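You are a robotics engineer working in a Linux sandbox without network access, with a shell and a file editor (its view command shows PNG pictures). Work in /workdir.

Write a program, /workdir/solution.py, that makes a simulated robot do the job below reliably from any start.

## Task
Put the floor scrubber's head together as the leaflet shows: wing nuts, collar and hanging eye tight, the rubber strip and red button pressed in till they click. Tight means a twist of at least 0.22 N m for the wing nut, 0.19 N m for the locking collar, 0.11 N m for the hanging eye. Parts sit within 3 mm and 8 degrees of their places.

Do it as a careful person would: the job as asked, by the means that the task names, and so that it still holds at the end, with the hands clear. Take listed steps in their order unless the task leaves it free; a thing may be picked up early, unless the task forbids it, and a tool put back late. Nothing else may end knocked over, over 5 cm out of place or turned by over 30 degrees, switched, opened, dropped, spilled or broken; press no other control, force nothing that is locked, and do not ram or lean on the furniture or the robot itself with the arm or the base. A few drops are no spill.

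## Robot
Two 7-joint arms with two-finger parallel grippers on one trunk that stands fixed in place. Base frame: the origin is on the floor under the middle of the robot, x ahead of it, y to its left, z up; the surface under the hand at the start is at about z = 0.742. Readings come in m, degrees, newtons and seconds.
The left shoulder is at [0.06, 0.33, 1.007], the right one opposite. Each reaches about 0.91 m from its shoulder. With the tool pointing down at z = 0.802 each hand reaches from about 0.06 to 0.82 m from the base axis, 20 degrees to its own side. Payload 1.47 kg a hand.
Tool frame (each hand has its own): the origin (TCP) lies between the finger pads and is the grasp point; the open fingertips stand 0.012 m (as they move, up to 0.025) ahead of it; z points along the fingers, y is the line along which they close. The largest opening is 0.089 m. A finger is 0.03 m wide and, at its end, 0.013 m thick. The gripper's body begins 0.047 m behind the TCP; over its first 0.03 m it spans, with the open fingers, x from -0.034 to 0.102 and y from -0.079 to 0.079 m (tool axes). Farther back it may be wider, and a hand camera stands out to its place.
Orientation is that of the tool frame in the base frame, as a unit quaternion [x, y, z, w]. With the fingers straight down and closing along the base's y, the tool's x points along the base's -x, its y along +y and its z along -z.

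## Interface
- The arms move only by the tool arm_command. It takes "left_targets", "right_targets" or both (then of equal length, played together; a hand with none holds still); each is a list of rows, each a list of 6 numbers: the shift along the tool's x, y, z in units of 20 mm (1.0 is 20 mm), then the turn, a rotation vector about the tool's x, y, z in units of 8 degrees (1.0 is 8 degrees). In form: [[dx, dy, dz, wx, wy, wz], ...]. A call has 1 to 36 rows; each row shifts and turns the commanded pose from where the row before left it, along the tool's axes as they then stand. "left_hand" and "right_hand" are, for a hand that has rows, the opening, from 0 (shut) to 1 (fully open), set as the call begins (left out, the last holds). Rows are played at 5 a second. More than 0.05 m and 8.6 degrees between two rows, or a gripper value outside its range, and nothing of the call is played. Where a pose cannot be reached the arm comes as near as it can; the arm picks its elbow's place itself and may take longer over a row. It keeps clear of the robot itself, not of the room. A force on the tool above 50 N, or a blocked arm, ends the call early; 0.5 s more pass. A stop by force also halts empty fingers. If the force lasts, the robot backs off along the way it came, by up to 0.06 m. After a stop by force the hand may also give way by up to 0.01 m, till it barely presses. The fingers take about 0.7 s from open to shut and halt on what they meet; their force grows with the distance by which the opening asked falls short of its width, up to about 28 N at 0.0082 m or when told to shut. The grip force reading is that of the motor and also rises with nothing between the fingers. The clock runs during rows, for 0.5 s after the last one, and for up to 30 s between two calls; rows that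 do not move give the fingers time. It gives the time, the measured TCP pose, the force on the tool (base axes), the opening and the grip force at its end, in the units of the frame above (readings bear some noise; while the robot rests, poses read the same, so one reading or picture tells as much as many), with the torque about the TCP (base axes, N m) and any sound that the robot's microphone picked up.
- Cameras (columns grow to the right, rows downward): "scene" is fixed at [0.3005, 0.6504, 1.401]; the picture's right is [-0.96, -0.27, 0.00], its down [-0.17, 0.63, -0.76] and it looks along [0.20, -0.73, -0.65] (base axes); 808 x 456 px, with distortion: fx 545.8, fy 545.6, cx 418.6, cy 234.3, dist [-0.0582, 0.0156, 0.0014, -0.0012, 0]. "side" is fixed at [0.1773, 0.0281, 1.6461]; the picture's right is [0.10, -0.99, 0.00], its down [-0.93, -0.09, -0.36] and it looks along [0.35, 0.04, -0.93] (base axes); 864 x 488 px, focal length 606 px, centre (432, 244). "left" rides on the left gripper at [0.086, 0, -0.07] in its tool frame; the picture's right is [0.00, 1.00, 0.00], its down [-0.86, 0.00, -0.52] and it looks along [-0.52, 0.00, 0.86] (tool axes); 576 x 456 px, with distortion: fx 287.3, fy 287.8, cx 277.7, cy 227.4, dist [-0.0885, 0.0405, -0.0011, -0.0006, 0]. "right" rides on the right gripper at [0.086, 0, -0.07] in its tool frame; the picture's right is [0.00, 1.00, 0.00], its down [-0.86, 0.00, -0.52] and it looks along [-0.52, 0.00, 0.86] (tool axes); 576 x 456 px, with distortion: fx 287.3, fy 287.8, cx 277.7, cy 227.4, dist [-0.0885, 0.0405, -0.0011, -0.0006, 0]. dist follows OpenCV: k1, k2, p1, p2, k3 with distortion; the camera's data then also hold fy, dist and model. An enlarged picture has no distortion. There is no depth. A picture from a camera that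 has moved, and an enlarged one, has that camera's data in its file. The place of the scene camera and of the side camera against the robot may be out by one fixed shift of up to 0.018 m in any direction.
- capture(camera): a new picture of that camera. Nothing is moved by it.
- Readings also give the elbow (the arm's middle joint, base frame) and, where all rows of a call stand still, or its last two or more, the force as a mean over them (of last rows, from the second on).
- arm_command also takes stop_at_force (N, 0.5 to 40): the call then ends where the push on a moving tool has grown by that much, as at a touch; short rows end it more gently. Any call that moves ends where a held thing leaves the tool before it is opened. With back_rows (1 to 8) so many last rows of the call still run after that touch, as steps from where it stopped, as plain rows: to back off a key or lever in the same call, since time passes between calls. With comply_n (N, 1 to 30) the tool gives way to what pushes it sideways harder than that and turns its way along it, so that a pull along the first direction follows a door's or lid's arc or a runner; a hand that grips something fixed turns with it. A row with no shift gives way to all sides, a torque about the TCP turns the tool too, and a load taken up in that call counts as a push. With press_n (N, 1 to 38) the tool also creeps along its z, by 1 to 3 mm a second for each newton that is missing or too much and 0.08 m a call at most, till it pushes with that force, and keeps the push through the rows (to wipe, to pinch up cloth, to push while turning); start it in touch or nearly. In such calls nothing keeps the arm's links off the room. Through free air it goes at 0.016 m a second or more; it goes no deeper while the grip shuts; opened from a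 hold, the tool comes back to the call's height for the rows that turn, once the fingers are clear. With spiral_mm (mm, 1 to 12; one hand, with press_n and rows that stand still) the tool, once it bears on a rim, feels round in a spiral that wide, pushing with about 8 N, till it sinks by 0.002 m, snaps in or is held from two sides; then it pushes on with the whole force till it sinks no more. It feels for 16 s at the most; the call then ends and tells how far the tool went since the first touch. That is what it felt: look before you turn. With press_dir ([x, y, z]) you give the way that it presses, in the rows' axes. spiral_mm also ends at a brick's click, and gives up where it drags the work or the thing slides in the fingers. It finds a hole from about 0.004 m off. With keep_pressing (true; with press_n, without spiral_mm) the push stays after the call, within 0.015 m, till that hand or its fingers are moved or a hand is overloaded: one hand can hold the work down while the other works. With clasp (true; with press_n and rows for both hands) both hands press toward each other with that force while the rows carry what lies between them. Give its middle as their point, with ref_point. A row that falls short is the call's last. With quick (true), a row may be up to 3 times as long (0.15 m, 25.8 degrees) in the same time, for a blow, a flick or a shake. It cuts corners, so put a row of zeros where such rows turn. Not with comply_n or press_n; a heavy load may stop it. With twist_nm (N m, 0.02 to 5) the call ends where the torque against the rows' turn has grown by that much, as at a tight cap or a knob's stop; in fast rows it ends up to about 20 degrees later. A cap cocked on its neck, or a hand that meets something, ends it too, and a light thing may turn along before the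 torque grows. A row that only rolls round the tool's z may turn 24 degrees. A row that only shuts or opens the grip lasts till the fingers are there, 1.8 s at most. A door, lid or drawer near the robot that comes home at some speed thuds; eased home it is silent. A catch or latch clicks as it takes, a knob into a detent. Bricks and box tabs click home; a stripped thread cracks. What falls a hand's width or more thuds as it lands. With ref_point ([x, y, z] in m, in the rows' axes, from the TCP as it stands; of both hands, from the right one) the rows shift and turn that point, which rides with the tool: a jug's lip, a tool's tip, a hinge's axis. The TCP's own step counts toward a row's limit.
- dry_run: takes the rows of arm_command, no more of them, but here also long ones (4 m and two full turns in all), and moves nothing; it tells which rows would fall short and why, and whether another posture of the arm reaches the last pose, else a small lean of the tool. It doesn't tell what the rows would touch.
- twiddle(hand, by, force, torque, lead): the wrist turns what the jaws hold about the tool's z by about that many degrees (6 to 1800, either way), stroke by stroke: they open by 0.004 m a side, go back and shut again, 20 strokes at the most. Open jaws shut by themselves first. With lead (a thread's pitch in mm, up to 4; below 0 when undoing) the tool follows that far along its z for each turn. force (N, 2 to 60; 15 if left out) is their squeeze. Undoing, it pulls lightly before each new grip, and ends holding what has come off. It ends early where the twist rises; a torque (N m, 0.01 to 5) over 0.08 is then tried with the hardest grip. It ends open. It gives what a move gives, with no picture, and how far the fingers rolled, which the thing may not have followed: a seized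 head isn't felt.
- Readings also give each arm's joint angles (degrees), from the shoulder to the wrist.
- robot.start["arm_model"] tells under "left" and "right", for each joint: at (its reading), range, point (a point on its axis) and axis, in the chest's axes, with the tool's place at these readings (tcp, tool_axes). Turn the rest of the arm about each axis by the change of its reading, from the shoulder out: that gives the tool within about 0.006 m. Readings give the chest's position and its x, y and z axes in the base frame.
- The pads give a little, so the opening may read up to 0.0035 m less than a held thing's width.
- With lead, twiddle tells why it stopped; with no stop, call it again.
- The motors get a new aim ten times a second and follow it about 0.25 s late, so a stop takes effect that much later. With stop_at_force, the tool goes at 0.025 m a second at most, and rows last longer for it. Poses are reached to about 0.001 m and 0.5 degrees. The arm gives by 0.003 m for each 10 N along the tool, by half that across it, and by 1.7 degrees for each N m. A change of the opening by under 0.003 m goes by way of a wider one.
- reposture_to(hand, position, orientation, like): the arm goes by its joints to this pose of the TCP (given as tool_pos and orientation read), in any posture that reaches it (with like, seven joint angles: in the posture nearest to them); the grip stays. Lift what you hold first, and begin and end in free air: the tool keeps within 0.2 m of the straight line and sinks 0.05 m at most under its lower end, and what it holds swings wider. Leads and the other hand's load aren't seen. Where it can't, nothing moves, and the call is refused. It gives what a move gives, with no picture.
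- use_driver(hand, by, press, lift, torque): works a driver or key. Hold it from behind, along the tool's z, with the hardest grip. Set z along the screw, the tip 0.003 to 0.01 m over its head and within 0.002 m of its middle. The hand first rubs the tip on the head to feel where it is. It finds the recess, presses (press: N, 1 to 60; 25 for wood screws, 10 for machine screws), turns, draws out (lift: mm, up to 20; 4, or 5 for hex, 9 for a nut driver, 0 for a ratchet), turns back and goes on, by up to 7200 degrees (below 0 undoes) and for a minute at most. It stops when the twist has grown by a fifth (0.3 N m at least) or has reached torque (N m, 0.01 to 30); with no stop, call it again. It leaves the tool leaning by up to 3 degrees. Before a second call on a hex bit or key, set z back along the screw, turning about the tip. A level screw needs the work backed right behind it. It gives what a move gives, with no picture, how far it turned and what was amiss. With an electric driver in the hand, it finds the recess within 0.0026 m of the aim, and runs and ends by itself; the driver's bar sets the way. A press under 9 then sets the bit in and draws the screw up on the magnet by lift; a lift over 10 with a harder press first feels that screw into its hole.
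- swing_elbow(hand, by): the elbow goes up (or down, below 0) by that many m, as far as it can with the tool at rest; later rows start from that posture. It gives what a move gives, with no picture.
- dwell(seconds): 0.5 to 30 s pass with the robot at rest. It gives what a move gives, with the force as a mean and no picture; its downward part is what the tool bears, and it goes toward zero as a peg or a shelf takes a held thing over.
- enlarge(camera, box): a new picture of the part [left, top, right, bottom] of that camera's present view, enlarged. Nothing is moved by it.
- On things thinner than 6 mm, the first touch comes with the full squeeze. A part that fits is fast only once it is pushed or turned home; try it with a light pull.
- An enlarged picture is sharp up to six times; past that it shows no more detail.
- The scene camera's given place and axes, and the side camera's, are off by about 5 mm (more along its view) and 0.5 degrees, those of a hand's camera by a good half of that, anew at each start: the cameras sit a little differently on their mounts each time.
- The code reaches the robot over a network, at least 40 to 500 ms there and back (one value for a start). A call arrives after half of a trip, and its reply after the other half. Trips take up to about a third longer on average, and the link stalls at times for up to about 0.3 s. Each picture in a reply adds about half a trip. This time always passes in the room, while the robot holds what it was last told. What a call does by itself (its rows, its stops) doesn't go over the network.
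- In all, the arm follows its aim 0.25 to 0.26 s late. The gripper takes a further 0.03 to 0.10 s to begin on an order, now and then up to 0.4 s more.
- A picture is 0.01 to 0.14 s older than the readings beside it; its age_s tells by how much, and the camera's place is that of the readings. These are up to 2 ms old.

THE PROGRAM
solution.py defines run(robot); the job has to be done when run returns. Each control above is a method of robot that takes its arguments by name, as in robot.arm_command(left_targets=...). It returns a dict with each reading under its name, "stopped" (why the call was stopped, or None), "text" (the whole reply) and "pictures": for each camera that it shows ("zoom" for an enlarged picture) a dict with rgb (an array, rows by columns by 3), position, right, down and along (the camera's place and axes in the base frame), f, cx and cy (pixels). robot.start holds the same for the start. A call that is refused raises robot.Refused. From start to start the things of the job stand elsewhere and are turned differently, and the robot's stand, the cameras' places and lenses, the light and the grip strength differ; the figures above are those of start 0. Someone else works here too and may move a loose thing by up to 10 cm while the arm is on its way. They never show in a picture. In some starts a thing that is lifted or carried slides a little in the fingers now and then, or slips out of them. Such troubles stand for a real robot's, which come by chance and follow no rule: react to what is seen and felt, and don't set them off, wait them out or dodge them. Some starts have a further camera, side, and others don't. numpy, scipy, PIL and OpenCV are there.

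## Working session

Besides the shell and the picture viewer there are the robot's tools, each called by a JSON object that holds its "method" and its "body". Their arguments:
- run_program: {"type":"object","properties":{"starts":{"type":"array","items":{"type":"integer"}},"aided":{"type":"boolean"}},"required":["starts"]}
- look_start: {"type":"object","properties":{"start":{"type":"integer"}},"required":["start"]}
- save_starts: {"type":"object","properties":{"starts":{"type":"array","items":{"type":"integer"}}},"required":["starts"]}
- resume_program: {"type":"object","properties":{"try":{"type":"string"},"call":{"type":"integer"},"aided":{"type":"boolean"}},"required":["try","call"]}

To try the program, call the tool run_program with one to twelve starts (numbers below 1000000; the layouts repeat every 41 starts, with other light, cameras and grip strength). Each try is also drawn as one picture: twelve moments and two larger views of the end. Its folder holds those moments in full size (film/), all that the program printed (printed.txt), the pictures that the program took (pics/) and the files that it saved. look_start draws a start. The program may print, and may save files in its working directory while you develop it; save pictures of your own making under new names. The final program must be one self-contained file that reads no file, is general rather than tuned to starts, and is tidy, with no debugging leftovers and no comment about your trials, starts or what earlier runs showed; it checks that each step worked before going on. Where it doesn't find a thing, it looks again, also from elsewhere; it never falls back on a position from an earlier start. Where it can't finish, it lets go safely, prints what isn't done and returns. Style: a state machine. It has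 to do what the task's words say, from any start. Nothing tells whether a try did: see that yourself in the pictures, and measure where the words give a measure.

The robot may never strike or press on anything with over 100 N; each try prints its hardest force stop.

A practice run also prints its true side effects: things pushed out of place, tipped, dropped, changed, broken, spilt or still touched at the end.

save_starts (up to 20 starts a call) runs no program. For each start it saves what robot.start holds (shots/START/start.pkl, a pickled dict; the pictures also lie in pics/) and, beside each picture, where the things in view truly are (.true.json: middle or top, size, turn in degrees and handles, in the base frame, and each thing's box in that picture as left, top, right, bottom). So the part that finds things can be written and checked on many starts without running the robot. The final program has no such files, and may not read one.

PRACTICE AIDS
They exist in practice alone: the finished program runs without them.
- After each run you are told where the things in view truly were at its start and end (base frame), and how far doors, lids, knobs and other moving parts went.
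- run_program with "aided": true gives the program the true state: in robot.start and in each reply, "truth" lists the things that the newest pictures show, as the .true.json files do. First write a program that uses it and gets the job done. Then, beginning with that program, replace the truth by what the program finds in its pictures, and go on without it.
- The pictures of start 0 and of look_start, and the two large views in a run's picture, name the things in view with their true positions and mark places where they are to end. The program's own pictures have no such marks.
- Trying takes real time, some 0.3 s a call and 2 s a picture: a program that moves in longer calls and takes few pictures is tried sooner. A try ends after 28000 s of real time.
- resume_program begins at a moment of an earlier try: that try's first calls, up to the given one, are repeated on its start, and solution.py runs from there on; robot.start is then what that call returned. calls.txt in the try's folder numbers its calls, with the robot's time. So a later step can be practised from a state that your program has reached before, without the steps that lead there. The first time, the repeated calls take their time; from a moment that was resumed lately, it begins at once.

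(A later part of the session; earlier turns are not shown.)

```bash
cd /workdir && cat src/p70_job.py
```

```text
# ---------------------------------------------------------------- the job

MOST_SETBACKS = 10
MOST_HOPS = 18
MOST_DRIFT = 40


class State(Enum):
    """Each state is the method of Job of that name, which gives the state that follows."""
    SURVEY = 'survey'
    CALIBRATE = 'calibrate'
    SORT = 'sort'
    CHOOSE = 'choose'
    LOOK = 'look'
    PLAN = 'plan'
    MAKE_ROOM = 'make_room'
    PICK = 'pick'
    SET_DOWN = 'set_down'
    CARRY = 'carry'
    INSERT = 'insert'
    INSERT_STRIP = 'insert_strip'
    CHECK = 'check'
    SCREW = 'screw'
    PRESS = 'press'
    RECOVER = 'recover'
    FINISH = 'finish'


class Job:
    def __init__(self, robot):
        readings = dict(robot.start)
        self.arms = [Arm(robot, side, readings) for side in ('left', 'right')]
        self.world = World(self.arms)
        self.part = self.world.parts[0]
        self.setbacks = self.surveys = self.stopovers = 0
        self.calibrated = self.lost = self.room_made = False
        self.scans, self.views, self.doubted = {}, [], []
        self.way = self.origin = self.holder = self.block_goal = None

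    def run(self):
        for arm in self.arms:
            arm.straighten(arm.parking)
        state = State.SURVEY
        while state:
            try:
                state = getattr(self, state.value)()
            except Setback as setback:
                print(f'{self.part.name}, {state.value}: {setback}')
                self.setbacks += 1
                self.lost |= setback.lost
                state = State.RECOVER if self.setbacks < MOST_SETBACKS else State.FINISH

    # ---- moves and looks that the states share

    def other(self, arm):
        return self.arms[arm is self.arms[0]]

    def travel(self, arm, goal, opening=None, without=None):
        """Takes a hand to a frame, after parking the other one unless that steadies the block."""
        if self.other(arm) is not self.holder:
            self.park(self.other(arm))
        self.cross(arm, goal, opening, without)

    def cross(self, arm, goal, opening=None, without=None):
        if arm.drift > MOST_DRIFT and not arm.load:
            arm.move(*clear_way(self.world, arm, arm.drawn_in(arm.aim.shifted(max(HIGH_UP - arm.aim.p[2], 0) * Z))))
            arm.straighten(arm.pose)
        arm.go(*clear_way(self.world, arm, goal, opening, without), opening=None if arm.load else opening, rest=2)

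    def park(self, arm):
        if arm.aim.gap(arm.parking)[0] > 0.02:
            self.cross(arm, arm.parking)
            if arm.drift > MOST_DRIFT / 3:
                arm.straighten(arm.parking)

    def visit(self, points, without=None, seen=(), arms=None, **options):
        """Brings a hand camera close to the points; gives that arm."""
        arm, tool = viewpoint(self.world, arms or self.arms, points, without, [view.camera.p for view in seen], **options)
        self.travel(arm, tool, LOOKING_OPENING)
        return arm

    def sight_block(self, arm, spot):
        """Finds the block anew from where the hand is; gives the views, that of the spot on the block first."""
        world = self.world
        views = [arm.look(world.block(spot), 0.075)] + [arm.look(world.block((x, 0, 0)), 0.1) for x in (-0.1, 0.1)]
        quality, pose = find_level(BLOCK_KIND, world.block, views, 0.012, 4, world.solids()[1:], spot)
        if quality < 0.3 - 0.025 * self.setbacks:
            raise Setback('the block is not where it was', lost=True)
        world.block = pose
        return views

    def sight_load(self, arm):
        """Finds how the held part sits in the fingers now."""
        pose = arm.pose @ arm.load.pose
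        pinched = Pose(pose(self.way.grasp.point), arm.pose.R)
        others = [solid for solid in self.world.solids() if solid[0] is not self.part.shape]
        quality, pose = find_in_hand(self.part.kind, pose, pinched, arm.look_over(self.part.shape, pose, 0.012), others)
        if quality < 0.18 - 0.03 * self.setbacks and self.part.shape is not STRIP:
            raise Setback('it cannot be made out between the fingers')
        arm.load = arm.load._replace(pose=arm.pose.inv @ pose)

    def sight_seat(self, arm):
        """Finds the part's seat anew, unless the camera sees the block's top at too flat an angle."""
        world, base = self.world, self.part.base
        if self.sees_from_above(arm, arm.pose):
            views = self.sight_block(arm, self.part.seat(self.part.entry * Z))
            if base:
                plate = fit(PLATE, world.block @ base.seated, views, (0.6, 0.6, 0, 0, 0, 0.6), FINE, world.solids(base)[1:])
                base.seated = world.block.inv @ plate

    def sees_from_above(self, arm, tool):
        return angle(tool(arm.mount.p) - self.world.seat(self.part).p, Z) < 58

    def holding(self, arm, pose):
        """The tool's frame that puts the held part at a pose over its seat."""
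        return self.world.block @ Pose(self.part.seat.p, self.way.goal.pose.R) @ pose @ arm.load.pose.inv

    def held_pose(self, arm):
        """Where the held part is over its seat."""
        return (self.world.block @ Pose(self.part.seat.p, self.way.goal.pose.R)).inv @ arm.pose @ arm.load.pose

    def let_go(self, arm):
        """Opens the fingers a little, if they hold anything, and lifts them off."""
        arm.load = None
        if arm.squeezing:
            arm.grip(arm.width + 8 * MM)
        if arm is self.holder:
            self.holder = None
        if arm.pose.p[2] < 0.92:
            arm.move(arm.drawn_in(lifted(arm.pose, HOVER)), step=0.012)

    def steady(self, arm, hold, opening):
        """Grips the block by its end."""
        self.travel(arm, lifted(self.world.block @ hold, HOVER), opening)
        self.sight_block(arm, hold.p)
        if arm.feel(self.world.block @ hold, 4, 5 * MM):
            raise Setback('something is in the way beside the block', lost=True)
        self.holder = arm
        if abs(arm.grip(0) - 0.0575) > 4 * MM:
            raise Setback('the fingers missed the block', lost=True)

    # ---- finding everything

    def survey(self):
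        """Scans the bench with both hand cameras, each time from slightly different places."""
        dx, dy = 0.04 * turn(Z, 120 * self.surveys)[0, :2] * bool(self.surveys)
        middle = self.world.board.p[1] if self.calibrated else 0.06
        self.surveys += 1
        for arm in self.arms:
            y = middle + 0.16 * arm.sign
            area = np.array(list(itertools.product(np.linspace(0.43, 0.79, 7), y + np.linspace(-0.28, 0.28, 10), [0.75])))
            near, far = np.array([0.55 + dx, y + dy, 1.09]), np.array([0.62 - abs(dx), y - dy, 1.08])
            self.scans[arm] = []
            for tool in (arm.frame(near, -140 * arm.sign), arm.frame(far, -heading(far - arm.shoulder), unit(0.1 * X - Z))):
                self.travel(arm, arm.drawn_in(tool), 0.0)
                self.scans[arm].append(arm.scan(area, 2.7))
        views = sum(self.scans.values(), [])
        blocks = search(BLOCK_KIND, BLOCK_KIND.stances(BLOCK_LEVEL - 0.0225), views, (0.47, -0.25), (0.78, 0.33), count=3)
        if not blocks:
            raise Setback('the block was not seen', lost=True)
        if self.calibrated:
            self.world.block = levelled(best_fit(BLOCK_KIND, blocks, views, LEVEL)[1], BLOCK_LEVEL)
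        else:
            self.world.block = blocks[0]
            level = BOARD_KIND.around(Pose(BOARD_LEVEL * Z), 4)
            self.world.board = search(BOARD_KIND, level, views, (0.5, -0.15), (0.75, 0.25), [(BLOCK, self.world.block)])[0]
        self.lost = False
        return State.SORT if self.calibrated else State.CALIBRATE

    def calibrate(self):
        """Measures how each camera sits on its hand, by looking at the block from three sides."""
        world = self.world
        for arm in self.arms[::-1]:
            along = arm.sign * np.sign(world.block.R[1, 0]) * X
            views, guesses, merits = [], [], []
            for spin in np.array([-105, 0, 105]) * arm.sign + wrap(20 * self.setbacks, 50):
                self.visit(world.block([0.03 * along]), arms=[arm], distance=0.1, spins=(spin - 15, spin, spin + 15))
                pair = [arm.look(world.block(x * along), 0.11) for x in (0.09, -0.04)]
                level = find_level(GAUGE_KIND, world.block, pair, 0.016, 4)[1]
                starts = [level.shifted(further * MM * unit(level.p - pair[0].camera.p)) for further in range(-8, 9, 4)]
                quality, guess = best_fit(GAUGE_KIND, starts, pair, ASKEW)
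                views, guesses, merits = views + pair, guesses + [guess] * 2, merits + [quality]
            block, mount = calibrate(GAUGE, level, guesses, views)
            if min(*merits, merit(GAUGE_KIND, block, views)) < 0.5 - 0.04 * self.setbacks:
                raise Setback('the views of the block do not agree', lost=True)
            world.block, arm.mount = block, mount
            for view in self.scans[arm]:
                view.mount = mount
        block = [(BLOCK, world.block)]
        world.board = find_level(BOARD_KIND, world.board, sum(self.scans.values(), []), 0.015, 2, block)[1]
        top = world.board(list(itertools.product(np.linspace(-0.1, 0.1, 20), np.linspace(-0.22, 0.22, 44), [0])))
        for arm, scans in self.scans.items():
            tones = np.concatenate([view.tones_at(top)[view.sees(top, block)] for view in scans])
            arm.wood = arm.wood + np.median(tones, axis=0)[1:]
            for view in scans:
                view.adjust(arm.mount, arm.wood)
        self.calibrated = True
        return State.SORT

    def sort(self):
        dropped = self.part.kind if self.origin else None
        sort_out(self.world, sum(self.scans.values(), []), self.doubted, dropped)
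        return State.CHOOSE

    def choose(self):
        """Goes on with the first part of the leaflet that is not done."""
        part = next((part for part in self.world.parts if not part.done), None)
        if part is None:
            return State.FINISH
        if part is not self.part:
            self.part, self.setbacks, self.stopovers, self.room_made, self.origin = part, 0, 0, False, None
        return State.CHECK if part.seated else State.LOOK

    # ---- taking a part to its seat

    def look(self):
        """Measures the loose part closely, from two sides."""
        part = self.part
        if not part.lying:
            raise Setback('it was not seen', lost=True)
        self.views = []
        for _ in range(2):
            arm = self.visit(part.lying(part.shape.skin), part, self.views)
            self.views += arm.look_over(part.shape, part.lying, 0.03)
        quality, pose = find_part(part.kind, part.lying, self.views, self.world.solids(part))
        if quality < (0.18 if part.shape is STRIP else 0.28):
            raise self.doubt('it is not where it was seen')
        part.lying = pose
        return State.PLAN

    def doubt(self, reason):
        """The setback for a part that is not where it was thought to lie; that place counts for less from now on."""
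        self.doubted.append((self.part.kind, self.part.lying(self.part.shape.centre)))
        return Setback(reason, lost=True)

    def followable(self, ways, frame):
        """The first of the ways that the arm can really follow; after setbacks the very first are passed over."""
        passed = None
        for count, way in enumerate(itertools.islice(ways, 20)):
            start = picking_frame(way.arm, self.part.lying, way.grasp, way.start)
            ends = [frame @ pose @ way.grasp.tool for pose in way.goal.passes]
            self.park(self.other(way.arm))
            if way.arm.can_follow(lifted(start, HOVER), start, lifted(ends[0], HOVER), *ends):
                passed = way
                if count >= self.setbacks - 1:
                    break
        return passed

    def plan(self):
        """Chooses hand and grasp: straight to the seat if that can be, else by way of a stopover."""
        world, part = self.world, self.part
        self.way = self.followable(carries_to_seat(world, part), world.block)
        cost = self.way.cost if self.way else np.inf
        if cost > 12 and not self.room_made and world.block.gap(part.lying)[0] < 0.18:
            self.block_goal, eased = elbow_room(world, part)
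            if eased < cost - 4:
                return State.MAKE_ROOM
        if not self.way and self.stopovers < 3 + self.setbacks:
            self.stopovers += 1
            self.way = self.followable(detours(world, part), Pose())
        if not self.way:
            raise Setback('no hand can take it as it lies', lost=True)
        return State.PICK

    def make_room(self):
        """Slides the block a little away from the part."""
        self.room_made = True
        shift = self.block_goal.p - self.world.block.p
        options = [(cost, arm, hold, opening) for arm in self.arms for cost, hold, opening in holds(self.world, arm)[:1]]
        if options:
            _, arm, hold, opening = min(options, key=lambda option: option[0])
            self.steady(arm, hold, opening)
            arm.feel(arm.pose.shifted(shift), 10, 3 * MM)
            self.world.block = levelled(arm.pose @ hold.inv, BLOCK_LEVEL)
            self.let_go(arm)
            self.sight_block(arm, hold.p)
        return State.LOOK

    def pick(self):
        """Takes a last look from just above the part, comes down on it feeling its way, grips and lifts."""
        part, (_, arm, grasp, start, goal) = self.part, self.way
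        self.travel(arm, lifted(picking_frame(arm, part.lying, grasp, start), HOVER), grasp.opening)
        views, others = arm.look_over(part.shape, part.lying, 0.02), self.world.solids(part)
        part.lying = fit(part.shape, part.lying, views + self.views, (0.7, 0.7, 0.5, 0, 0, 2), FINE, others)
        shown = np.any([view.sees(part.lying(part.shape.skin), others) for view in views], axis=0).mean()
        if shown > 0.4 and merit(part.kind, part.lying, views, others) < 0.13:
            raise Setback('it has been moved', lost=True)
        tool = picking_frame(arm, part.lying, grasp, start)
        if not arm.feel(lifted(tool, 5 * MM), 3, 4 * MM):
            arm.feel(tool, 2.5)
        if arm.pose.gap(tool)[0] > 3.5 * MM:
            raise Setback('the fingers met something on the way down')
        if abs(arm.grip(0) - grasp.width) > min(3.5 * MM, 0.6 * grasp.width):
            raise self.doubt('the fingers did not close on it as expected')
        held = arm.pose.inv @ part.lying.spun(start[0])
        point = held(grasp.point)
        held = held.turned(swing(held.R @ grasp.tool.R[:, 1], Y), point).shifted(-point[1] * Y)
        arm.load, self.origin, part.lying = Load(part.shape, held, arm.width), arm.pose @ held, None
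        arm.clicked = False
        arm.go(lifted(tool, HOVER), step=0.007, rest=2)
        self.sight_load(arm)
        return State.SET_DOWN if goal.side is None else State.CARRY

    def put_down(self, arm, pose):
        """Sets the held part down at a pose on the bench."""
        tool = pose @ arm.load.pose.inv
        self.travel(arm, lifted(tool, HOVER))
        if not arm.feel(lifted(tool, 5 * MM), 3, 4 * MM):
            arm.feel(lifted(tool, -6 * MM), 2)
        self.part.lying = arm.pose @ arm.load.pose
        self.let_go(arm)

    def set_down(self):
        self.put_down(self.way.arm, self.way.goal.pose)
        return State.LOOK

    def carry(self):
        """Brings the part over its seat, and measures both there."""
        world, part, arm = self.world, self.part, self.way.arm
        over = Pose((part.entry + 0.016) * Z)
        if not self.sees_from_above(arm, self.holding(arm, over)):
            self.visit(world.seat(part)([part.entry * Z]), arms=[arm], distance=0.09)
            self.sight_seat(arm)
            self.sight_load(arm)
        self.travel(arm, self.holding(arm, over))
        self.sight_seat(arm)
        self.sight_load(arm)
        if arm.strain(self.holding(arm, Pose()), slack=0.008) == np.inf:
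            raise Setback('it has turned too far in the fingers')
        return State.INSERT_STRIP if part.shape is STRIP else State.INSERT

    def release_in_seat(self, arm):
        part, height = self.part, self.held_pose(arm).p[2]
        part.seated = Pose(part.seat.p + min(height, part.rest) * Z, self.way.goal.pose.R)
        part.clicked = part.fast = part.engaged = arm.clicked and bool(part.pressed_at)
        self.let_go(arm)
        return State.CHECK

    def insert(self):
        """Lowers the part into its seat; where it meets the rim, lifts it, measures again and tries close by."""
        part, arm = self.part, self.way.arm
        for hop in range(MOST_HOPS):
            aside = 0.4 * MM * np.sqrt(max(hop - 1, 0)) * turn(Z, 137.5 * hop)[0]
            arm.go(self.holding(arm, Pose(aside + (part.entry + 2.5 * MM) * Z)), step=0.008)
            bottom = self.holding(arm, Pose(aside + (part.rest - 0.7 * MM) * Z))
            arm.feel(bottom, 2)
            if part.enough < self.held_pose(arm).p[2] < part.entry - 1 * MM:
                arm.feel(bottom, 5)
            if self.held_pose(arm).p[2] < part.enough:
                return self.release_in_seat(arm)
            arm.go(self.holding(arm, Pose((part.entry + 5 * MM) * Z)), step=0.005, rest=2)
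            if hop % 3 == 0:
                self.sight_seat(arm)
            self.sight_load(arm)
        arm.go(self.holding(arm, Pose((part.entry + 0.016) * Z)))
        raise Setback('it does not go in')

    def insert_strip(self):
        """Sets one corner into the slot, squares the strip up in it, slides it to the end and lowers the rest."""
        part, arm, side = self.part, self.way.arm, self.way.goal.side

        def at(along, aside, height, pitch=STRIP_PITCH, roll=STRIP_ROLL):
            return self.holding(arm, strip_by_corner(side, along, aside, height, pitch, roll))

        for _ in range(4):
            arm.go(at(4, -1.4, 12), step=0.006)
            if arm.feel(at(4, -1.4, -8), 2):
                error = self.held_pose(arm)((-0.1, side * 2.9 * MM, 0))[2] - STRIP_TOUCH * MM
                arm.load = arm.load._replace(pose=arm.pose.inv @ (arm.pose @ arm.load.pose).shifted(-error * Z))
            arm.move(at(4, 1.4, STRIP_TOUCH - 0.7), at(4, 0.6, -3.5, roll=0), step=1 * MM, twist=2.5)
            arm.move(at(-2.5, 0.3, -3.5, roll=0), step=2 * MM)
            arm.move(at(-2.5, 0.2, -3.5, 0, 0), twist=0.7)
            arm.feel(at(-2.5, 0.2, -16, 0, 0), 7)
            if arm.clicked or self.held_pose(arm).p[2] < part.enough:
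                return self.release_in_seat(arm)
            arm.go(lifted(arm.pose, 0.022), step=0.005, rest=2)
            self.sight_seat(arm)
            self.sight_load(arm)
        raise Setback('it does not go in')

    # ---- making it fast

    def check(self):
        """Looks from two sides at how the part sits, and tells from that what is left to do."""
        world, part, views = self.world, self.part, []
        for _ in range(2):
            arm = self.visit((world.block @ part.seated)(part.shape.skin[part.shape.skin[:, 2] > 0.012]), part, views)
            views += self.sight_block(arm, part.seated(part.shape.centre))[:3 if part.shape.radius > 0.05 else 1]
        quality, seated = find_seated(world, part, views)
        height = seated.p[2]
        if quality < 0.2 or np.linalg.norm((seated.p - part.seat.p)[:2]) > 2.5 * MM or angle(seated.axis, Z) > 7 \
                or height > part.enough + 1 * MM:
            if not part.engaged:
                part.lying, part.seated = world.block @ seated, None
            raise Setback('it does not sit in its seat', lost=part.engaged)
        part.seated = Pose(seated.p, turn(Z, heading(seated.R[:, 0])))
        if not part.fast and (part.thread or part.pressed_at):
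            return State.SCREW if part.thread else State.PRESS
        if height > part.home + (3.5 if part.clicked else 1.8) * MM:
            part.fast = False
            if not part.engaged:
                part.lying, part.seated = world.block @ seated, None
            raise Setback('it is not fully home')
        part.seated.p[2], part.done = part.home, True
        return State.CHOOSE

    def screw(self):
        """Turns the part down by half turns, while the other hand steadies the block, until the twist is there."""
        world, part, thread = self.world, self.part, self.part.thread
        ways = screwings(world, part)
        if not ways:
            raise Setback('the hands have no room to turn it', lost=True)
        _, worker, holder, hold, opening, axis, last = ways[min(self.setbacks // 2, len(ways) - 1)]
        self.steady(holder, hold, opening)
        height = part.seated.p[2]

        def at(spin):
            return turning_frame(worker, part, world.seat(part)(height * Z), spin, axis)

        wings = heading((world.block @ part.seated).R[:, 0]) - heading(at(0).R[:, 0])
        spin = last + 180 - (0 if part.kind.round else (last - wings) % 180)
        self.travel(worker, lifted(at(spin), HOVER), thread.opening * MM)
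        self.sight_block(worker, part.seated.p)
        if worker.feel(at(spin), 4, 4 * MM):
            raise Setback('the fingers met something on the way down')
        part.engaged, turns, twists = True, 0.0, []
        while not part.fast:
            if turns > (part.rest - part.home) / (thread.pitch * MM) + 3:
                raise Setback('it does not get tight')
            if abs(worker.grip(0) - thread.width * MM) > 0.5 * thread.width * MM:
                raise Setback('the fingers did not close on it as expected')
            part.fast = self.stroke(worker, last, height - part.home < 0.7 * thread.pitch * MM, twists)
            now = worker.spin(worker.pose)
            turns += (spin - now) / 360
            height, spin = max(height - thread.pitch * MM * (spin - now) / 360, part.home), now
            part.seated = Pose(part.seat.p + height * Z, turn(Z, heading(world.block.R.T @ worker.pose.R[:, 0])))
            if not part.fast and spin < last + 4:
                worker.turn_back(lifted(at(spin), BACKSTROKE_LIFT), at(spin + 180), thread.opening * MM)
                spin += 180
        self.let_go(worker)
        self.cross(worker, worker.drawn_in(lifted(worker.pose, 0.03)))
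        self.let_go(holder)
        return State.CHECK

    def stroke(self, arm, last, near_home, twists):
        """Turns the gripped part as far as the spin `last`, in small steps once it is snug; tells whether it is tight.

        `twists` are those measured since it became snug.
        """
        thread = self.part.thread
        if not twists and not arm.roll(arm.spin(arm.pose) - last, thread.pitch * MM, 8 if near_home else 20, twist_nm=0.12):
            if arm.twist(1) < 0.12:
                return False
        while True:
            twists.append(arm.twist(3))
            if twists[-1] > thread.twist or (len(twists) >= 8 and np.mean(twists[-8:]) > 0.87 * thread.twist):
                return True
            if len(twists) >= 6 and max(twists[-6:]) < 0.07:
                twists.clear()
                return False
            if arm.spin(arm.pose) < last + 4:
                return False
            arm.roll(2.5 if max(twists[-4:]) > 0.6 * thread.twist else 5, 0, 5)

    def press(self):
        """Presses on the part with shut fingers, harder each time, until it clicks."""
        world, part = self.world, self.part
        for force, point in itertools.product((10, 25), part.pressed_at):
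            ways = pressings(world, part, point)
            if not ways:
                raise Setback('no hand has room to press it', lost=True)
            _, arm, tool = ways[0]
            self.travel(arm, lifted(tool, 0.02), 0.0)
            arm.clicked, part.engaged = False, True
            arm.go(lifted(tool, 4 * MM), step=0.008)
            arm.feel(lifted(tool, part.home - part.seated.p[2] - 0.4 * MM * force - 2 * MM), force)
            arm.go(lifted(tool, 0.02), step=0.012)
            if arm.clicked:
                part.clicked = True
                break
        part.fast = True
        return State.CHECK

    # ---- when things go wrong, and the end

    def recover(self):
        """Puts back what is held and frees the hands; then looks for whatever has been lost sight of."""
        for arm in sorted(self.arms, key=lambda arm: arm is self.holder):
            if arm.load:
                arm.move(arm.drawn_in(lifted(arm.pose, 0.02)), step=0.007)
                self.put_down(arm, self.origin)
            self.let_go(arm)
        return State.SURVEY if self.lost else State.CHOOSE

    def finish(self):
        """Leaves the hands empty and clear, and tells what is not done."""
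        for arm in sorted(self.arms, key=lambda arm: arm is self.holder):
            if arm.load:
                arm.move(arm.pose.shifted((BOARD_LEVEL - arm.pose.p[2]) * Z), step=3 * MM, stop_at_force=3)
            self.let_go(arm)
        for arm in self.arms:
            try:
                self.park(arm)
            except Setback:
                arm.move(arm.drawn_in(lifted(arm.pose, 0.1)))
        missing = [part.name for part in self.world.parts if not part.done]
        print('Not done: ' + ', '.join(missing) if missing else 'The scrubber head is put together.')


def run(robot):
    Job(robot).run()
```

```bash
cd /workdir && cat src/p50_parts.py src/p55_sight.py
```

```text
# ---------------------------------------------------------------- the leaflet's parts (mm)

# A way of pinching a part: the point between the pads, the tool's axes, the width there,
# how far behind the fingertips and towards the camera the point best lies, and how poor a choice it is.
Pinch = namedtuple('Pinch', 'point axes width depth across cost', defaults=(0, 0))
# A thread's pitch, the twist that is aimed at (N m), and how the part is turned: the fingertips' height on it,
# its width there, and the opening with which the fingers can turn back around it.
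Thread = namedtuple('Thread', 'pitch twist tips width opening')

ANY_TURN, HALF_TURNS = range(0, 360, 15), (0, 180)
ACROSS, ALONG = DOWNWARD, turn(Z, 90) @ DOWNWARD


class Grasp:
    """The tool's frame on a part, leaning about the line along which the fingers close (above 0, camera up)."""

    def __init__(self, pinch, lean, across, depth):
        self.point, self.width = np.array(pinch.point) * MM, pinch.width * MM
        self.opening = self.width + 7 * MM
        R = pinch.axes @ turn(Y, lean)
        self.tool = Pose(self.point - R @ [across * MM, 0, fingertip(self.width) - depth * MM], R)
        self.cost = (pinch.cost + max(lean / 10, -lean / 7) + ((across - pinch.across) / 6) ** 2
                     + 4 * (1 - depth / pinch.depth))


def grasps(pinches, leans=(0, 8, 16, 24, 33, 42, 50, 57)):
    """All grasps that the pinches allow, best first."""
    return sorted((Grasp(pinch, lean, across, depth) for pinch in pinches for lean in {*leans, *np.negative(leans)}
                   for across in (0, 5, -5, 9, -9, 12.5, -12.5) for depth in {pinch.depth, min(pinch.depth, 5), 2.5}),
                  key=lambda grasp: grasp.cost)


def pinches_from_above(shape, pose):
    """The ways in which upright fingers can close on a shape as it lies, without squeezing it out."""
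    pinches = []
    for yaw in range(0, 360, 15):
        axes = pose.R.T @ turn(Z, yaw) @ DOWNWARD
        q = shape.corners @ axes / MM
        ends = [q[side * q[:, 1] > (side * q[:, 1]).max() - 0.5].mean(0) for side in (1, -1)]
        skew = angle(ends[0] - ends[1], Y)
        if skew < 12 and np.ptp(q[:, 1]) < 60:
            pinches.append(Pinch(axes @ np.mean(ends, axis=0), axes, np.ptp(q[:, 1]), 5, cost=skew / 3))
    return pinches


class Part:
    """A part with its place on the block, and how far it has got.

    `heights` are those of its foot over the block's top: where it meets its seat, where it is safely in,
    where it comes to rest, and where it is home. `lying` is its pose while it is loose, and `seated`
    its pose on the block once it is in. It is `engaged` once turning or pressing has begun, and `fast` when that is over.
    """

    def __init__(self, kind, place, heights, pinches, alike=ANY_TURN, seatings=ANY_TURN, base=None, thread=None,
                 pressed_at=()):
        self.kind, self.shape, self.name = kind, kind.shape, kind.name
        self.place, self.base = Pose(np.r_[place, 0] * MM), base
        self.entry, self.enough, self.rest, self.home = np.array(heights) * MM
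        self.alike, self.seatings = alike, seatings
        self.thread, self.pressed_at = thread, [np.array(point) * MM for point in pressed_at]
        self.grasps = grasps(pinches)
        self.lying = self.seated = None
        self.engaged = self.clicked = self.fast = self.done = False

    @property
    def seat(self):
        """The frame under its axis on the block's top, in the block's frame."""
        if self.base:
            return Pose(self.base.seated.p * [1, 1, 0], turn(Z, heading(self.base.seated.R[:, 0])))
        return self.place


def leaflet():
    """The parts in the order of the leaflet."""
    plate = Part(PLATE_KIND, (0, -7), (20.1, 6, 0, 0),
                 [Pinch((0, 0, 32), turn(Z, yaw) @ ACROSS, 31, 12) for yaw in range(0, 180, 30)], HALF_TURNS, HALF_TURNS)
    nuts = [Part(NUT_KIND, stud, (20.1, 16.5, 12, 5),
                 [Pinch((0, 0, 14), ALONG, 33.8, 8), Pinch((0, 0, 17.5), ALONG, 33.4, 3, cost=6),
                  Pinch((0, 0, 15.5), ACROSS, 2.8, 4.5, 5, 4), Pinch((0, 0, 17), ACROSS, 2.8, 3.5, 5, 6)], HALF_TURNS,
                 thread=Thread(1.0, 0.33, 5, 11.8, 40)) for stud in STUDS]
    collet = Part(COLLET_KIND, (0, -7), (44, 39, 35.5, 32), [Pinch((0, 0, 12), ACROSS, 30.4, 3)], base=plate)
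    collar = Part(COLLAR_KIND, (0, -7), (53, 47, 44, 35),
                  [Pinch((0, 0, 11), ACROSS, 39.5, 7), Pinch((0, 0, 17), ACROSS, 39.5, 4, cost=3)], base=plate,
                  thread=Thread(3.0, 0.275, 6, 39.5, 48))
    eye = Part(EYE_KIND, EYE_HOLE, (0, -3.3, -5, -9),
               [Pinch((0, 0, 23.5), ALONG, 25.5, 6.5), Pinch((0, 0, 23.5), ACROSS, 4.6, 6.5, 9, 6)], HALF_TURNS,
               thread=Thread(1.5, 0.16, 17, 4.6, 34))
    button = Part(BUTTON_KIND, BUTTON_HOLE, (0, -5.3, -7.3, -8),
                  [Pinch((0, 0, 13), ACROSS, 17.8, 3.5), Pinch((0, 0, 15.3), ACROSS, 17.8, 2.5, cost=6)],
                  pressed_at=[(0, 0, 18)])
    strip = Part(STRIP_KIND, (0, SLOT_Y), (0, -3, -10, -10),
                 [Pinch((-x, 0, z), turn(Z, yaw) @ ACROSS, 6, 4.5, cost=abs(x - 36) / 4 + (z - 20.5) / 2 + yaw / 90)
                  for x in (36, 43) for z in (20.5, 23.5) for yaw in (0, 180)], HALF_TURNS, HALF_TURNS,
                 pressed_at=[(36, 0, 32), (-36, 0, 32)])
    return [plate, *nuts, collet, collar, eye, button, strip]


# The strip goes in tipped by these angles; its leading corner is that far down when its foot meets the slot's rim.
STRIP_PITCH, STRIP_ROLL, STRIP_TOUCH = 6, 10, -1.0


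def strip_by_corner(side, along, aside, height, pitch, roll):
    """The strip over its slot, tipped so that one corner leads; that corner's place is given from its own end place."""
    corner = np.array([-100, side * 2.9, 0])
    return (Pose((corner + [along, side * aside, height]) * MM, turn(Y, -pitch) @ turn(X, -side * roll))
            @ Pose(-corner * MM))


# ---------------------------------------------------------------- where things are

class Room:
    """The boxes that a hand has to keep clear of."""

    def __init__(self, boxes):
        self.axes = np.float32(np.hstack([frame.R for frame, _, _ in boxes]))
        self.origins = np.float32(np.concatenate([frame.p @ frame.R for frame, _, _ in boxes]))
        self.rounding = np.float32([rounding for _, _, rounding in boxes])[:, None]
        self.cores = np.float32([half - [rounding, rounding, 0] for _, half, rounding in boxes])[..., None]

    def gaps(self, points):
        """The distance of the nearest point from each box."""
        q = np.abs(self.axes.T @ np.float32(points).T - self.origins[:, None]).reshape(len(self.cores), 3, -1)
        q = np.maximum(q - self.cores, 0) ** 2
        return np.sqrt((np.maximum(np.sqrt(q[:, 0] + q[:, 1]) - self.rounding, 0) ** 2 + q[:, 2]).min(1))

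    def crowding(self, points):
        """A cost for passing close by things; infinite for a touch."""
        gaps = self.gaps(points)
        return np.inf if gaps.min() < 0.4 * MM else float(6 * (np.maximum(1 - gaps / (7 * MM), 0) ** 2).sum())


class World:
    """What has been seen of the board, the block and the parts."""

    def __init__(self, arms):
        self.arms, self.parts = arms, leaflet()
        self.board = self.block = None

    def seat(self, part):
        return self.block @ part.seat

    def assembly(self, without=None):
        """The parts on the block, as (shape, pose) pairs."""
        return [(part.shape, self.block @ part.seated) for part in self.parts if part.seated and part is not without]

    def loose(self, without=None):
        return [(part.shape, part.lying) for part in self.parts if part.lying and part is not without]

    def solids(self, without=None):
        """All that can hide something."""
        held = [(arm.load.shape, arm.pose @ arm.load.pose) for arm in self.arms if arm.load]
        return [(BLOCK, self.block)] + self.assembly(without) + self.loose(without) + held

    def assembly_boxes(self, without=None):
        return [piece for shape, pose in self.assembly(without) for piece in moved(shape.boxes, pose)]

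    def boxes(self, without=None, block=True):
        """The ground first, then all that stands on it; the block with its parts may be left out."""
        boxes = moved(GROUND, self.board, -1.5 * MM) + moved(HOLDERS, self.board, 1 * MM)
        boxes += moved(LEAFLETS + OTHER_JOBS, self.board, 4 * MM)
        boxes += [piece for shape, pose in self.loose(without) for piece in moved(shape.boxes, pose, 1.2 * MM)]
        return boxes + moved(BLOCK.boxes, self.block) + self.assembly_boxes(without) if block else boxes

    def room(self, arm, without=None):
        """The room for one arm, with the other hand in it."""
        other = self.arms[arm is self.arms[0]]
        return Room(self.boxes(without) + moved(hand_boxes(other.width), other.pose, 3 * MM))


# ---------------------------------------------------------------- telling where things are from the views

def best(found):
    return max(found, key=lambda pair: pair[0])


def best_fit(kind, starts, views, leeway, others=()):
    """Of the fits from these first guesses the one that the views bear out best, as (merit, pose).

    A poor fit may have caught on an edge beside the right one, and is tried again from a little way off.
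    """
    def rated(start, spreads):
        pose = fit(kind.shape, start, views, leeway, spreads, others)
        return merit(kind, pose, views, others), pose

    quality, pose = best(rated(start, COARSE + FINE) for start in starts)
    sideways = [Pose(y * MM * Y).spun(yaw) for y in (-2, 0, 2) for yaw in (-1, 0, 1)]
    for steps in ([Pose(x * MM * X) for x in (-3, -1.5, 1.5, 3)], sideways):
        if quality < 0.5:
            retried = best(rated(pose @ step, FINE[1:]) for step in steps)
            quality, pose = retried if retried[0] > quality + 0.05 else (quality, pose)
    return quality, pose


def levelled(pose, level):
    return Pose([*pose.p[:2], level], turn(Z, heading(pose.R[:, 0])))


def find_level(kind, guess, views, reach, degrees, others=(), spot=(0, 0, 0)):
    """A thing that stays level and is within some reach and turn of a guess, as (merit, pose).

    The fit may tip and sink a little. It is then set level again so that a spot on it stays on its line of sight.
    """
    middle = guess(kind.shape.centre)
    starts = search(kind, kind.around(guess, degrees), views, middle - reach, middle + reach, others, 2)
    quality, pose = best_fit(kind, [guess] + starts, views, LEVEL, others)
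    level, sight = levelled(pose, guess.p[2]), pose(spot) - views[0].camera.p
    miss = pose(spot) - level(spot)
    return quality, level.shifted(miss - sight * miss[2] / sight[2])


def settle(kind, start, views, others):
    """A loose part, fitted in all ways and then laid exactly as it can rest, if it is that nearly; as (merit, pose)."""
    shape = kind.shape
    pose = fit(shape, start, views, UPRIGHT, (1.5, 1.0), others)
    pose = fit(shape, pose, views, FREE, (1.5,) + FINE, others)
    tilt = angle(pose.axis, Z)
    up = min((turn(X, side * way)[2] for way, _ in kind.ways for side in (1, -1)), key=lambda v: angle(v, pose.R[2]))
    if kind.round and 20 < tilt < 160:
        up = unit(pose.R[2] * [1, 1, 0])
        way = np.radians(min((way for way, _ in kind.ways), key=lambda way: abs(way - tilt)))
        up = up * np.sin(way) + Z * np.cos(way)
    found = [pose]
    if angle(up, pose.R[2]) < 9:
        rested = pose.turned(swing(pose.R @ up, Z), pose(shape.centre))
        found.insert(0, fit(shape, rested, views, UPRIGHT, FINE[1:], others))
    merits = [merit(kind, pose, views, others) for pose in found]
    k = int(merits[-1] > 1.08 * merits[0])
    return merits[k], found[k]


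def tipped_over(kind, pose, views, others, trust=1.0):
    """The best fit from a pose tipped to all sides, as (merit, pose)."""
    starts = [pose.turned(turn(pose.R @ turn(Z, yaw)[0], 18), pose(kind.shape.centre)) for yaw in range(0, 360, 60)]
    quality, pose = best(settle(kind, start, views, others) for start in starts)
    return trust * quality, pose


def find_part(kind, guess, views, others):
    """A loose part at or near a guess, however it lies, as (merit, pose)."""
    middle, foot = guess(kind.shape.centre), guess(kind.shape.corners)[:, 2].min()
    stances = kind.stances(foot if foot > BOARD_LEVEL + 0.02 else BOARD_LEVEL)
    starts = [guess] + search(kind, stances, views, middle - 0.02, middle + 0.02, others, 4)
    quality, pose = best(settle(kind, start, views, others) for start in starts)
    if kind is STRIP_KIND and angle(pose.axis, Z) < 2 and abs(pose.p[2] - BOARD_LEVEL) < 3 * MM:
        return quality, fit(STRIP, levelled(pose, BOARD_LEVEL), views, (1, 1, 0, 0, 0, 0.5), FINE[1:], others)
    return (quality, pose) if quality > 0.55 else best([(quality, pose), tipped_over(kind, pose, views, others)])


def candidates(world, kind, views, on_block):
    """Where parts of a kind may lie, on the bench or also on the block, as (merit, pose) pairs."""
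    others = [(BLOCK, world.block)] + world.assembly()
    if kind is STRIP_KIND:
        in_clips = find_level(kind, world.board @ CLIPS, views, 0.012, 2, others)
        if in_clips[0] > 0.12:
            return [in_clips]
    starts = search(kind, kind.stances(BOARD_LEVEL), views, world.board((-0.12, -0.36, 0)),
                    world.board((0.105, 0.385, 0)), others, 14)
    starts += [part.lying for part in world.parts if part.kind is kind and part.lying]
    if on_block:
        corners = world.block(BLOCK.corners)
        starts += search(kind, kind.stances(BLOCK_LEVEL + 2 * MM), views, corners.min(0), corners.max(0), (), 6)
    found = []
    for start in starts:
        showing = [view for view in views if view.sees(start(kind.shape.skin), others).mean() > 0.3]
        if showing:
            found.append(settle(kind, start, showing, others))
    return found


def sort_out(world, views, doubted, dropped=None):
    """Gives each part that is still loose its likeliest place; two things cannot be in the same place."""
    wanted = [part for part in world.parts if not part.seated]
    found = []
    for kind in dict.fromkeys(part.kind for part in wanted):
        for quality, pose in candidates(world, kind, views, kind is dropped):
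            doubts = sum(k is kind and np.linalg.norm(pose(kind.shape.centre) - place) < 0.015 for k, place in doubted)
            if quality > 0.1:
                found.append((quality * 0.6 ** doubts, kind, pose))
    for part in wanted:
        part.lying = None
    for _, kind, pose in sorted(found, key=lambda item: -item[0]):
        vacant = [part for part in wanted if part.kind is kind and not part.lying]
        taken = Room(world.boxes()[len(GROUND):])
        if vacant and np.mean([taken.gaps([point]).min() == 0 for point in pose(kind.shape.skin)]) < 0.3:
            vacant[0].lying = pose
    nuts = [part for part in wanted if part.kind is NUT_KIND and part.lying]
    for part, pose in zip(nuts, sorted((part.lying for part in nuts), key=lambda pose: world.block.inv(pose.p)[0])):
        part.lying = pose


def find_in_hand(kind, pose, pinched, views, others):
    """A held part at or near a pose, as (merit, pose); `pinched` is the tool's frame moved to the point between the pads.

    The part may have slid along the pads (x, z), swung towards one of them (about x), pitched between them (about y)
    or spun (about z). The camera looks along the strip, and so cannot tell how low that hangs.
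    """
    shape = kind.shape
    spin = {PLATE: 8, NUT: 5}.get(shape, 1.5)
    across, _, along = pose.axis @ pinched.R
    frame = pinched @ Pose(R=turn(Y, np.degrees(np.arctan2(across, along))))

    def rated(step, leeway, spreads=FINE):
        start = frame @ Pose().nudged(np.r_[np.multiply(step[:3], MM), np.radians(step[3:])]) @ frame.inv @ pose
        found = fit(shape, start, views, leeway, spreads, others, frame)
        return agreement(shape, found, views, others), found

    if shape is STRIP:
        return rated(STILL, (1, 0.3, 0, 0.5, 0, spin))
    snug = rated(STILL, (0.3, 0.3, 0.3, 2, 3, spin))
    shifted = [rated((0, 0, 0, swung, 0, 0), (0.5, 0.3, 0.5, 3, 4, spin)) for swung in (-14, -9, -4.5, 4.5, 9, 14)]
    if best([snug] + shifted)[0] < 0.5 or np.linalg.norm(snug[1](pose.inv(frame.p)) - frame.p) > 0.7 * MM:
        steps = [(x, 0, z, 0, 0, 0) for x in (-3, 0, 3) for z in (-7, -3, 0, 3)]
        steps += [(0, 0, 0, 0, y, 0) for y in (-24, -12, -5, 5, 12, 24)] + [(0, 0, 0, 0, 0, z * spin) for z in (-2, 2)]
        shifted += [rated(step, (1.5, 0.4, 2, 2, 8, spin), (2.0,) + FINE[:-1]) for step in steps]
    if best([snug] + shifted)[0] < 0.35:
        steps = [(0, 0, z, x, y, 0) for z in (-6, 0, 6) for x in (-12, 0, 12) for y in (-15, 0, 15)]
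        shifted += [rated(step, (3, 1, 3, 8, 8, spin), (2.0,) + FINE[:-1]) for step in steps]
    return best(shifted) if best(shifted)[0] > max(snug[0] + 0.025, 0.3) else snug


def find_seated(world, part, views):
    """A part in its seat, as (merit, pose on the block)."""
    heights = np.linspace(part.home, part.enough, int((part.enough - part.home) / (4 * MM)) + 2)
    yaws = (0,) if part.kind.round or part.seatings is HALF_TURNS else range(0, 180, 20)
    guesses = [world.block @ Pose(part.seat.p + height * Z, part.seated.R).spun(yaw) for height in heights for yaw in yaws]
    others, spin = world.solids(part), 15 if len(yaws) > 1 else 1
    rough = [fit(part.shape, guess, views, (0.3, 0.3, 3, 0, 0, spin), (2.0, 1.0), others) for guess in guesses]
    pose = max(rough, key=lambda pose: agreement(part.shape, pose, views, others, 0.4 * MM))
    pose = fit(part.shape, pose, views, (0.7, 0.7, 2, 2, 2, spin), FINE, others)
    quality = merit(part.kind, pose, views, others)
    if quality < 0.4 and not part.engaged and part.shape is not STRIP:
        quality, pose = best([(quality, pose), tipped_over(part.kind, pose, views, others, 0.8)])
    return quality, world.block.inv @ pose
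```

```bash
cd /workdir && cat src/p60_plan.py
```

```text
# ---------------------------------------------------------------- choosing how to do things

HOVER, BACKSTROKE_LIFT = 0.035, 0.006

# `start` is the turn of the part about its axis under which the grasp holds, and an outward tilt of the hand.
Carry = namedtuple('Carry', 'cost arm grasp start goal')
# A part's end pose, poses through which it passes, and the side on which it leads into a seat (None if it is no seat).
Goal = namedtuple('Goal', 'pose passes side')
Screwing = namedtuple('Screwing', 'cost worker holder hold opening axis last_spin')


def lifted(tool, height):
    """The tool raised along its pads, so that the fingers slide off what lies between them."""
    closing = tool.R[:, 1]
    return tool.shifted(height * unit(Z - closing[2] * closing))


def easiest(arm, room, grasp, choices):
    """Of (cost, label, frames of the tool) the one with the least strain and crowding, as (cost, label)."""
    costs = [cost + max(arm.strain(tool, HOVER) + 8 * abs(tool.R[2, 1]) for tool in tools) for cost, _, tools in choices]
    least, dots = (np.inf, None), hand_dots(round(grasp.width, 3), round(grasp.opening, 3))
    for k in np.argsort(costs):
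        _, label, tools = choices[k]
        if costs[k] >= least[0] - 0.2:
            break
        least = min(least, (costs[k] + max(room.crowding(tool(dots)) for tool in tools), label), key=lambda b: b[0])
    return least


def seat_goals(part):
    """The ways in which the part can go into its seat, in the block's frame."""
    seats = [part.seat.spun(yaw) for yaw in part.seatings]
    deep = Pose((part.enough - 1 * MM) * Z)
    if part.shape is STRIP:
        return [Goal(seat, [seat @ deep, seat @ strip_by_corner(side, 4, 0, -1, STRIP_PITCH, STRIP_ROLL)], side)
                for seat in seats for side in (1, -1)]
    return [Goal(seat, [seat @ deep], 0) for seat in seats]


def picking_frame(arm, lying, grasp, start):
    """The tool's frame for a grasp. On a part that lies a little rolled on its side, the fingers close level and lower."""
    yaw, tilt = start
    pose = lying.spun(yaw)
    tool, point = pose @ grasp.tool, pose(grasp.point)
    closing = tool.R[:, 1]
    if abs(pose.axis[2]) < 0.5 and abs(closing[2]) < 0.27:
        tool = tool.turned(swing(closing, unit(closing * [1, 1, 0])), point).shifted(-0.2 * grasp.width * abs(closing[2]) * Z)
    return tool.turned(swing(-Z, arm.leaning(point, tilt)), point) if tilt else tool


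def carries(world, lying, part, choice, turns, goals, frame, placings):
    """Ways of taking a part that lies so to one of the goals in a frame, with a choice of grasps; easiest first.

    `placings` keeps what has been worked out about these goals.
    """
    room, ready = Room(world.boxes(without=part)), []
    starts = list(itertools.product(turns, (0, 4) if turns is HALF_TURNS else (0,)))
    for grasp, arm in itertools.product(choice, world.arms):
        while ready and ready[0][0] + ready[0][-1].grasp.cost < 2 * grasp.cost + 2:
            yield heapq.heappop(ready)[-1]
        if placings.get((arm, grasp), (0,))[0] == np.inf:
            continue
        picking, start = easiest(arm, room, grasp, [(start[1] / 2, start, [picking_frame(arm, lying, grasp, start)])
                                                    for start in starts])
        if picking == np.inf:
            continue
        if (arm, grasp) not in placings:
            placings[arm, grasp] = easiest(arm, room, grasp, [(0, goal, [frame @ pose @ grasp.tool for pose in goal.passes])
                                                              for goal in goals])
        placing, goal = placings[arm, grasp]
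        cost = grasp.cost + picking + placing
        if cost < np.inf:
            heapq.heappush(ready, (cost, id(grasp), arm.side, Carry(cost, arm, grasp, start, goal)))
    while ready:
        yield heapq.heappop(ready)[-1]


def carries_to_seat(world, part, lying=None, placings=None):
    return carries(world, lying or part.lying, part, part.grasps, part.alike, seat_goals(part), world.block,
                   {} if placings is None else placings)


def stopovers(world, part):
    """Poses on free patches of the board in which the part could be set down, the most upright first."""
    room = Room(world.boxes(without=part)[len(GROUND):])
    spots = [world.board((x, y, 0)) for x in (-0.075, -0.055, -0.035, 0.0) for y in np.arange(-0.2, 0.21, 0.02)]
    freedom = [min(room.gaps([spot + 5 * MM * Z]).min() - part.shape.radius, 0.03) - 0.03 * abs(spot[1]) - 0.1 * spot[0]
               for spot in spots]
    chosen = []
    for k in np.argsort(freedom)[::-1]:
        if len(chosen) < 3 and all(np.linalg.norm(spots[k] - spot) > 0.05 for spot in chosen):
            chosen.append(spots[k])
    now = angle(part.lying.axis, Z)
    tilts = [way for way, _ in part.kind.ways if way < now + 25 and (way or now < 45 or part.shape is not EYE)]
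    poses = [resting(part.shape, turn(Z, yaw) @ turn(X, tilt), BOARD_LEVEL).shifted(spot * [1, 1, 0])
             for tilt in tilts for spot in chosen for yaw in (-90, -45, -135)[:1 if part.kind.round and not tilt else 3]]
    return [pose for pose in poses if room.gaps(pose(part.shape.dots)).min() > 4 * MM]


def detours(world, part):
    """Ways of taking the part to a stopover: to those from which it can reach its seat first, then to any other."""
    from_above = grasps(pinches_from_above(part.shape, part.lying), (0, 16, 33))
    onward, others = {}, []

    def ways_to(pose):
        drop = 4 * MM * (angle(pose.axis, Z) > 45)
        goals = [Goal(pose.spun(yaw), [pose.spun(yaw).shifted(drop * Z)], None) for yaw in part.alike]
        ways = [carry for choice, turns in ((part.grasps, part.alike), (from_above, [0]))
                for carry in itertools.islice(carries(world, part.lying, part, choice, turns, goals, Pose(), {}), 2)]
        return sorted(ways, key=lambda carry: carry.cost)

    for pose in stopovers(world, part):
        if next(carries_to_seat(world, part, pose, onward), None):
            yield from ways_to(pose)
        else:
            others.append(pose)
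    for pose in others:
        yield from ways_to(pose)


def elbow_room(world, part):
    """A place for the block a little further from the part, and the cost of taking the part to its seat then."""
    away = -np.sign(world.block.inv(part.lying(part.shape.centre))[1]) * world.block.R[:, 1]
    trial = copy.copy(world)
    trial.block = world.block.shifted(0.02 * away)
    dots = trial.block(BLOCK.dots[BLOCK.dots[:, 2] < 0])
    if Room(world.boxes(block=False)[len(GROUND):]).gaps(dots).min() < 4 * MM:
        return None, np.inf
    carry = next(carries_to_seat(trial, part), None)
    return trial.block, carry.cost if carry else np.inf


def holds(world, arm):
    """How the arm can steady the block by the end on its own side: (cost, frame on the block, opening), easiest first."""
    end = Pose().spun(0 if arm.sign * world.block.R[1, 0] > 0 else 180)
    room, options = Room(world.boxes(block=False) + world.assembly_boxes()), []
    for x, z, lean, opening in itertools.product((122, 130, 112), (-2, 5, 11), (50, 57, 40), (0.072, 0.066)):
        hold = end @ Pose((x * MM, 0, z * MM), turn(Y, lean) @ DOWNWARD)
        tool = world.block @ hold
        cost = arm.strain(tool, HOVER) + abs(x - 122) / 10 + (z + 2) / 5 + abs(lean - 50) / 10 + (opening < 0.07)
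        options.append((cost + room.crowding(tool(hand_dots(opening))), hold, opening))
    return sorted((option for option in options if option[0] < np.inf), key=lambda option: option[0])


def turning_frame(arm, part, foot, spin, axis):
    """The tool with its fingertips on the axis of a threaded part whose foot is at that point."""
    return arm.frame(foot + part.thread.tips * MM * Z - fingertip(part.thread.width * MM) * axis, spin, axis)


def screwings(world, part):
    """Ways of turning a part by half turns with one hand while the other steadies the block, easiest first."""
    foot, opened = world.seat(part)(part.home * Z), hand_dots(part.thread.opening * MM)
    dots = np.r_[hand_dots(part.thread.width * MM), opened - BACKSTROKE_LIFT * Z]
    spins, options = np.arange(-145, 146, 10), []
    for worker, holder in (world.arms, world.arms[::-1]):
        for holding, hold, opening in holds(world, holder)[:4]:
            if np.linalg.norm(hold.p - part.seat.p) < 0.1:
                continue
            room = Room(world.boxes(without=part) + moved(hand_boxes(0.058), world.block @ hold, 5 * MM))
            for lean in (0, 3, 6, 9, 12):
                axis = worker.leaning(foot, lean)
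                tools = [turning_frame(worker, part, foot, spin, axis) for spin in spins]
                costs = [worker.strain(tool, HOVER) for tool in tools]
                costs = [cost + room.crowding(tool(dots)) if cost < np.inf else cost for cost, tool in zip(costs, tools)]
                strokes = sliding_window_view(costs, 19).max(1) + [room.crowding(tool(opened)) for tool in tools[18:]]
                options.append(Screwing(holding + strokes.min() + lean / 2, worker, holder, hold, opening, axis,
                                        spins[strokes.argmin()]))
    return sorted((option for option in options if option.cost < np.inf), key=lambda option: option.cost)


def pressings(world, part, point):
    """Frames in which shut fingers can press on a point of a seated part, easiest first."""
    spot, options = (world.block @ part.seated)(point), []
    room = Room(world.boxes(without=part))
    for arm, spin, lean in itertools.product(world.arms, range(-135, 136, 15), (0, 8, 16, 24)):
        axis = arm.leaning(spot, lean)
        tool = arm.frame(spot - fingertip(0) * axis, spin, axis)
        cost = arm.strain(tool, HOVER) + lean / 4 + 3 * np.linalg.norm(spot - arm.aim.p)
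        if cost < np.inf:
            options.append((cost + room.crowding(tool(hand_dots(0.0)) - 2 * MM * Z), arm, tool))
    return sorted((option for option in options if option[0] < np.inf), key=lambda option: option[0])


def viewpoint(world, arms, points, without=None, seen=(), distance=0.07, spins=range(-135, 136, 15)):
    """The arm and frame from which the points show best, from another side than from the places in `seen`."""
    middle, options = points.mean(0), []
    for arm, spin, lean, further in itertools.product(arms, spins, (0, 15, 30), (0, 0.03, 0.06)):
        R = arm.frame(middle, spin, arm.leaning(middle, lean)).R
        tool = Pose(middle - R @ [0.012, 0, distance + further], R)
        sight = tool(arm.mount.p) - middle
        cost = (arm.strain(tool) + lean / 15 + further / 0.02 + max(0, angle(sight, Z) - 38) / 6
                + abs(spin - arm.spin(arm.aim)) / 120 + 3 * np.linalg.norm(tool.p - arm.aim.p)
                + sum(max(0, 42 - angle(sight, eye - middle)) / 4 for eye in seen))
        options.append((cost, arm, tool))
    room, solids, least = Room(world.boxes()), world.solids(without), (np.inf, None, None)
    for cost, arm, tool in sorted(options, key=lambda option: option[0]):
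        if cost >= least[0]:
            break
        if room.gaps(tool(arm.dots(LOOKING_OPENING))).min() > 15 * MM:
            eye = tool(arm.mount.p)
            hidden = np.any([shape.hides(pose.inv(eye), pose.inv(points)) for shape, pose in solids], axis=0)
            least = min(least, (cost + 12 * hidden.mean(), arm, tool), key=lambda option: option[0])
    if least[0] == np.inf:
        raise Setback('no hand can get a close view', lost=True)
    return least[1:]


def clear_way(world, arm, goal, opening=None, without=None):
    """Frames that lead up, across and down to the goal, as low as keeps the hand clear of everything."""
    if not world.board:
        return arm.route(goal)
    room, dots = world.room(arm, without), np.r_[arm.dots(), arm.dots(opening)]
    needed = min(15 * MM, *(0.7 * room.gaps(end(dots)).min() for end in (arm.aim, goal)))
    far = np.linalg.norm((goal.p - arm.aim.p)[:2]) > 0.03

    def rise(end, level):
        height = max(level - end.p[2], 0)
        return [arm.drawn_in(end.shifted(h * Z)) for h in np.linspace(0, height, int(height / HOVER) + 2)[1:]]

    for gap in (needed, min(needed, 6 * MM), min(needed, 2.5 * MM)):
        for level in np.arange(0.85 if far else 0.8, 1.15, 0.02):
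            frames = arm.route(*rise(arm.aim, level), *rise(goal, level)[::-1], goal)
            steps = (a.towards(b, share) for a, b in zip((arm.aim, *frames), frames)
                     for share in np.linspace(0, 1, len(rows_between(a, b, 0.015)) + 1)[1:])
            if all(room.gaps(tool(dots)).min() >= gap for tool in steps):
                return frames
    raise Setback(f'the {arm.side} hand has no clear way', lost=True)
```

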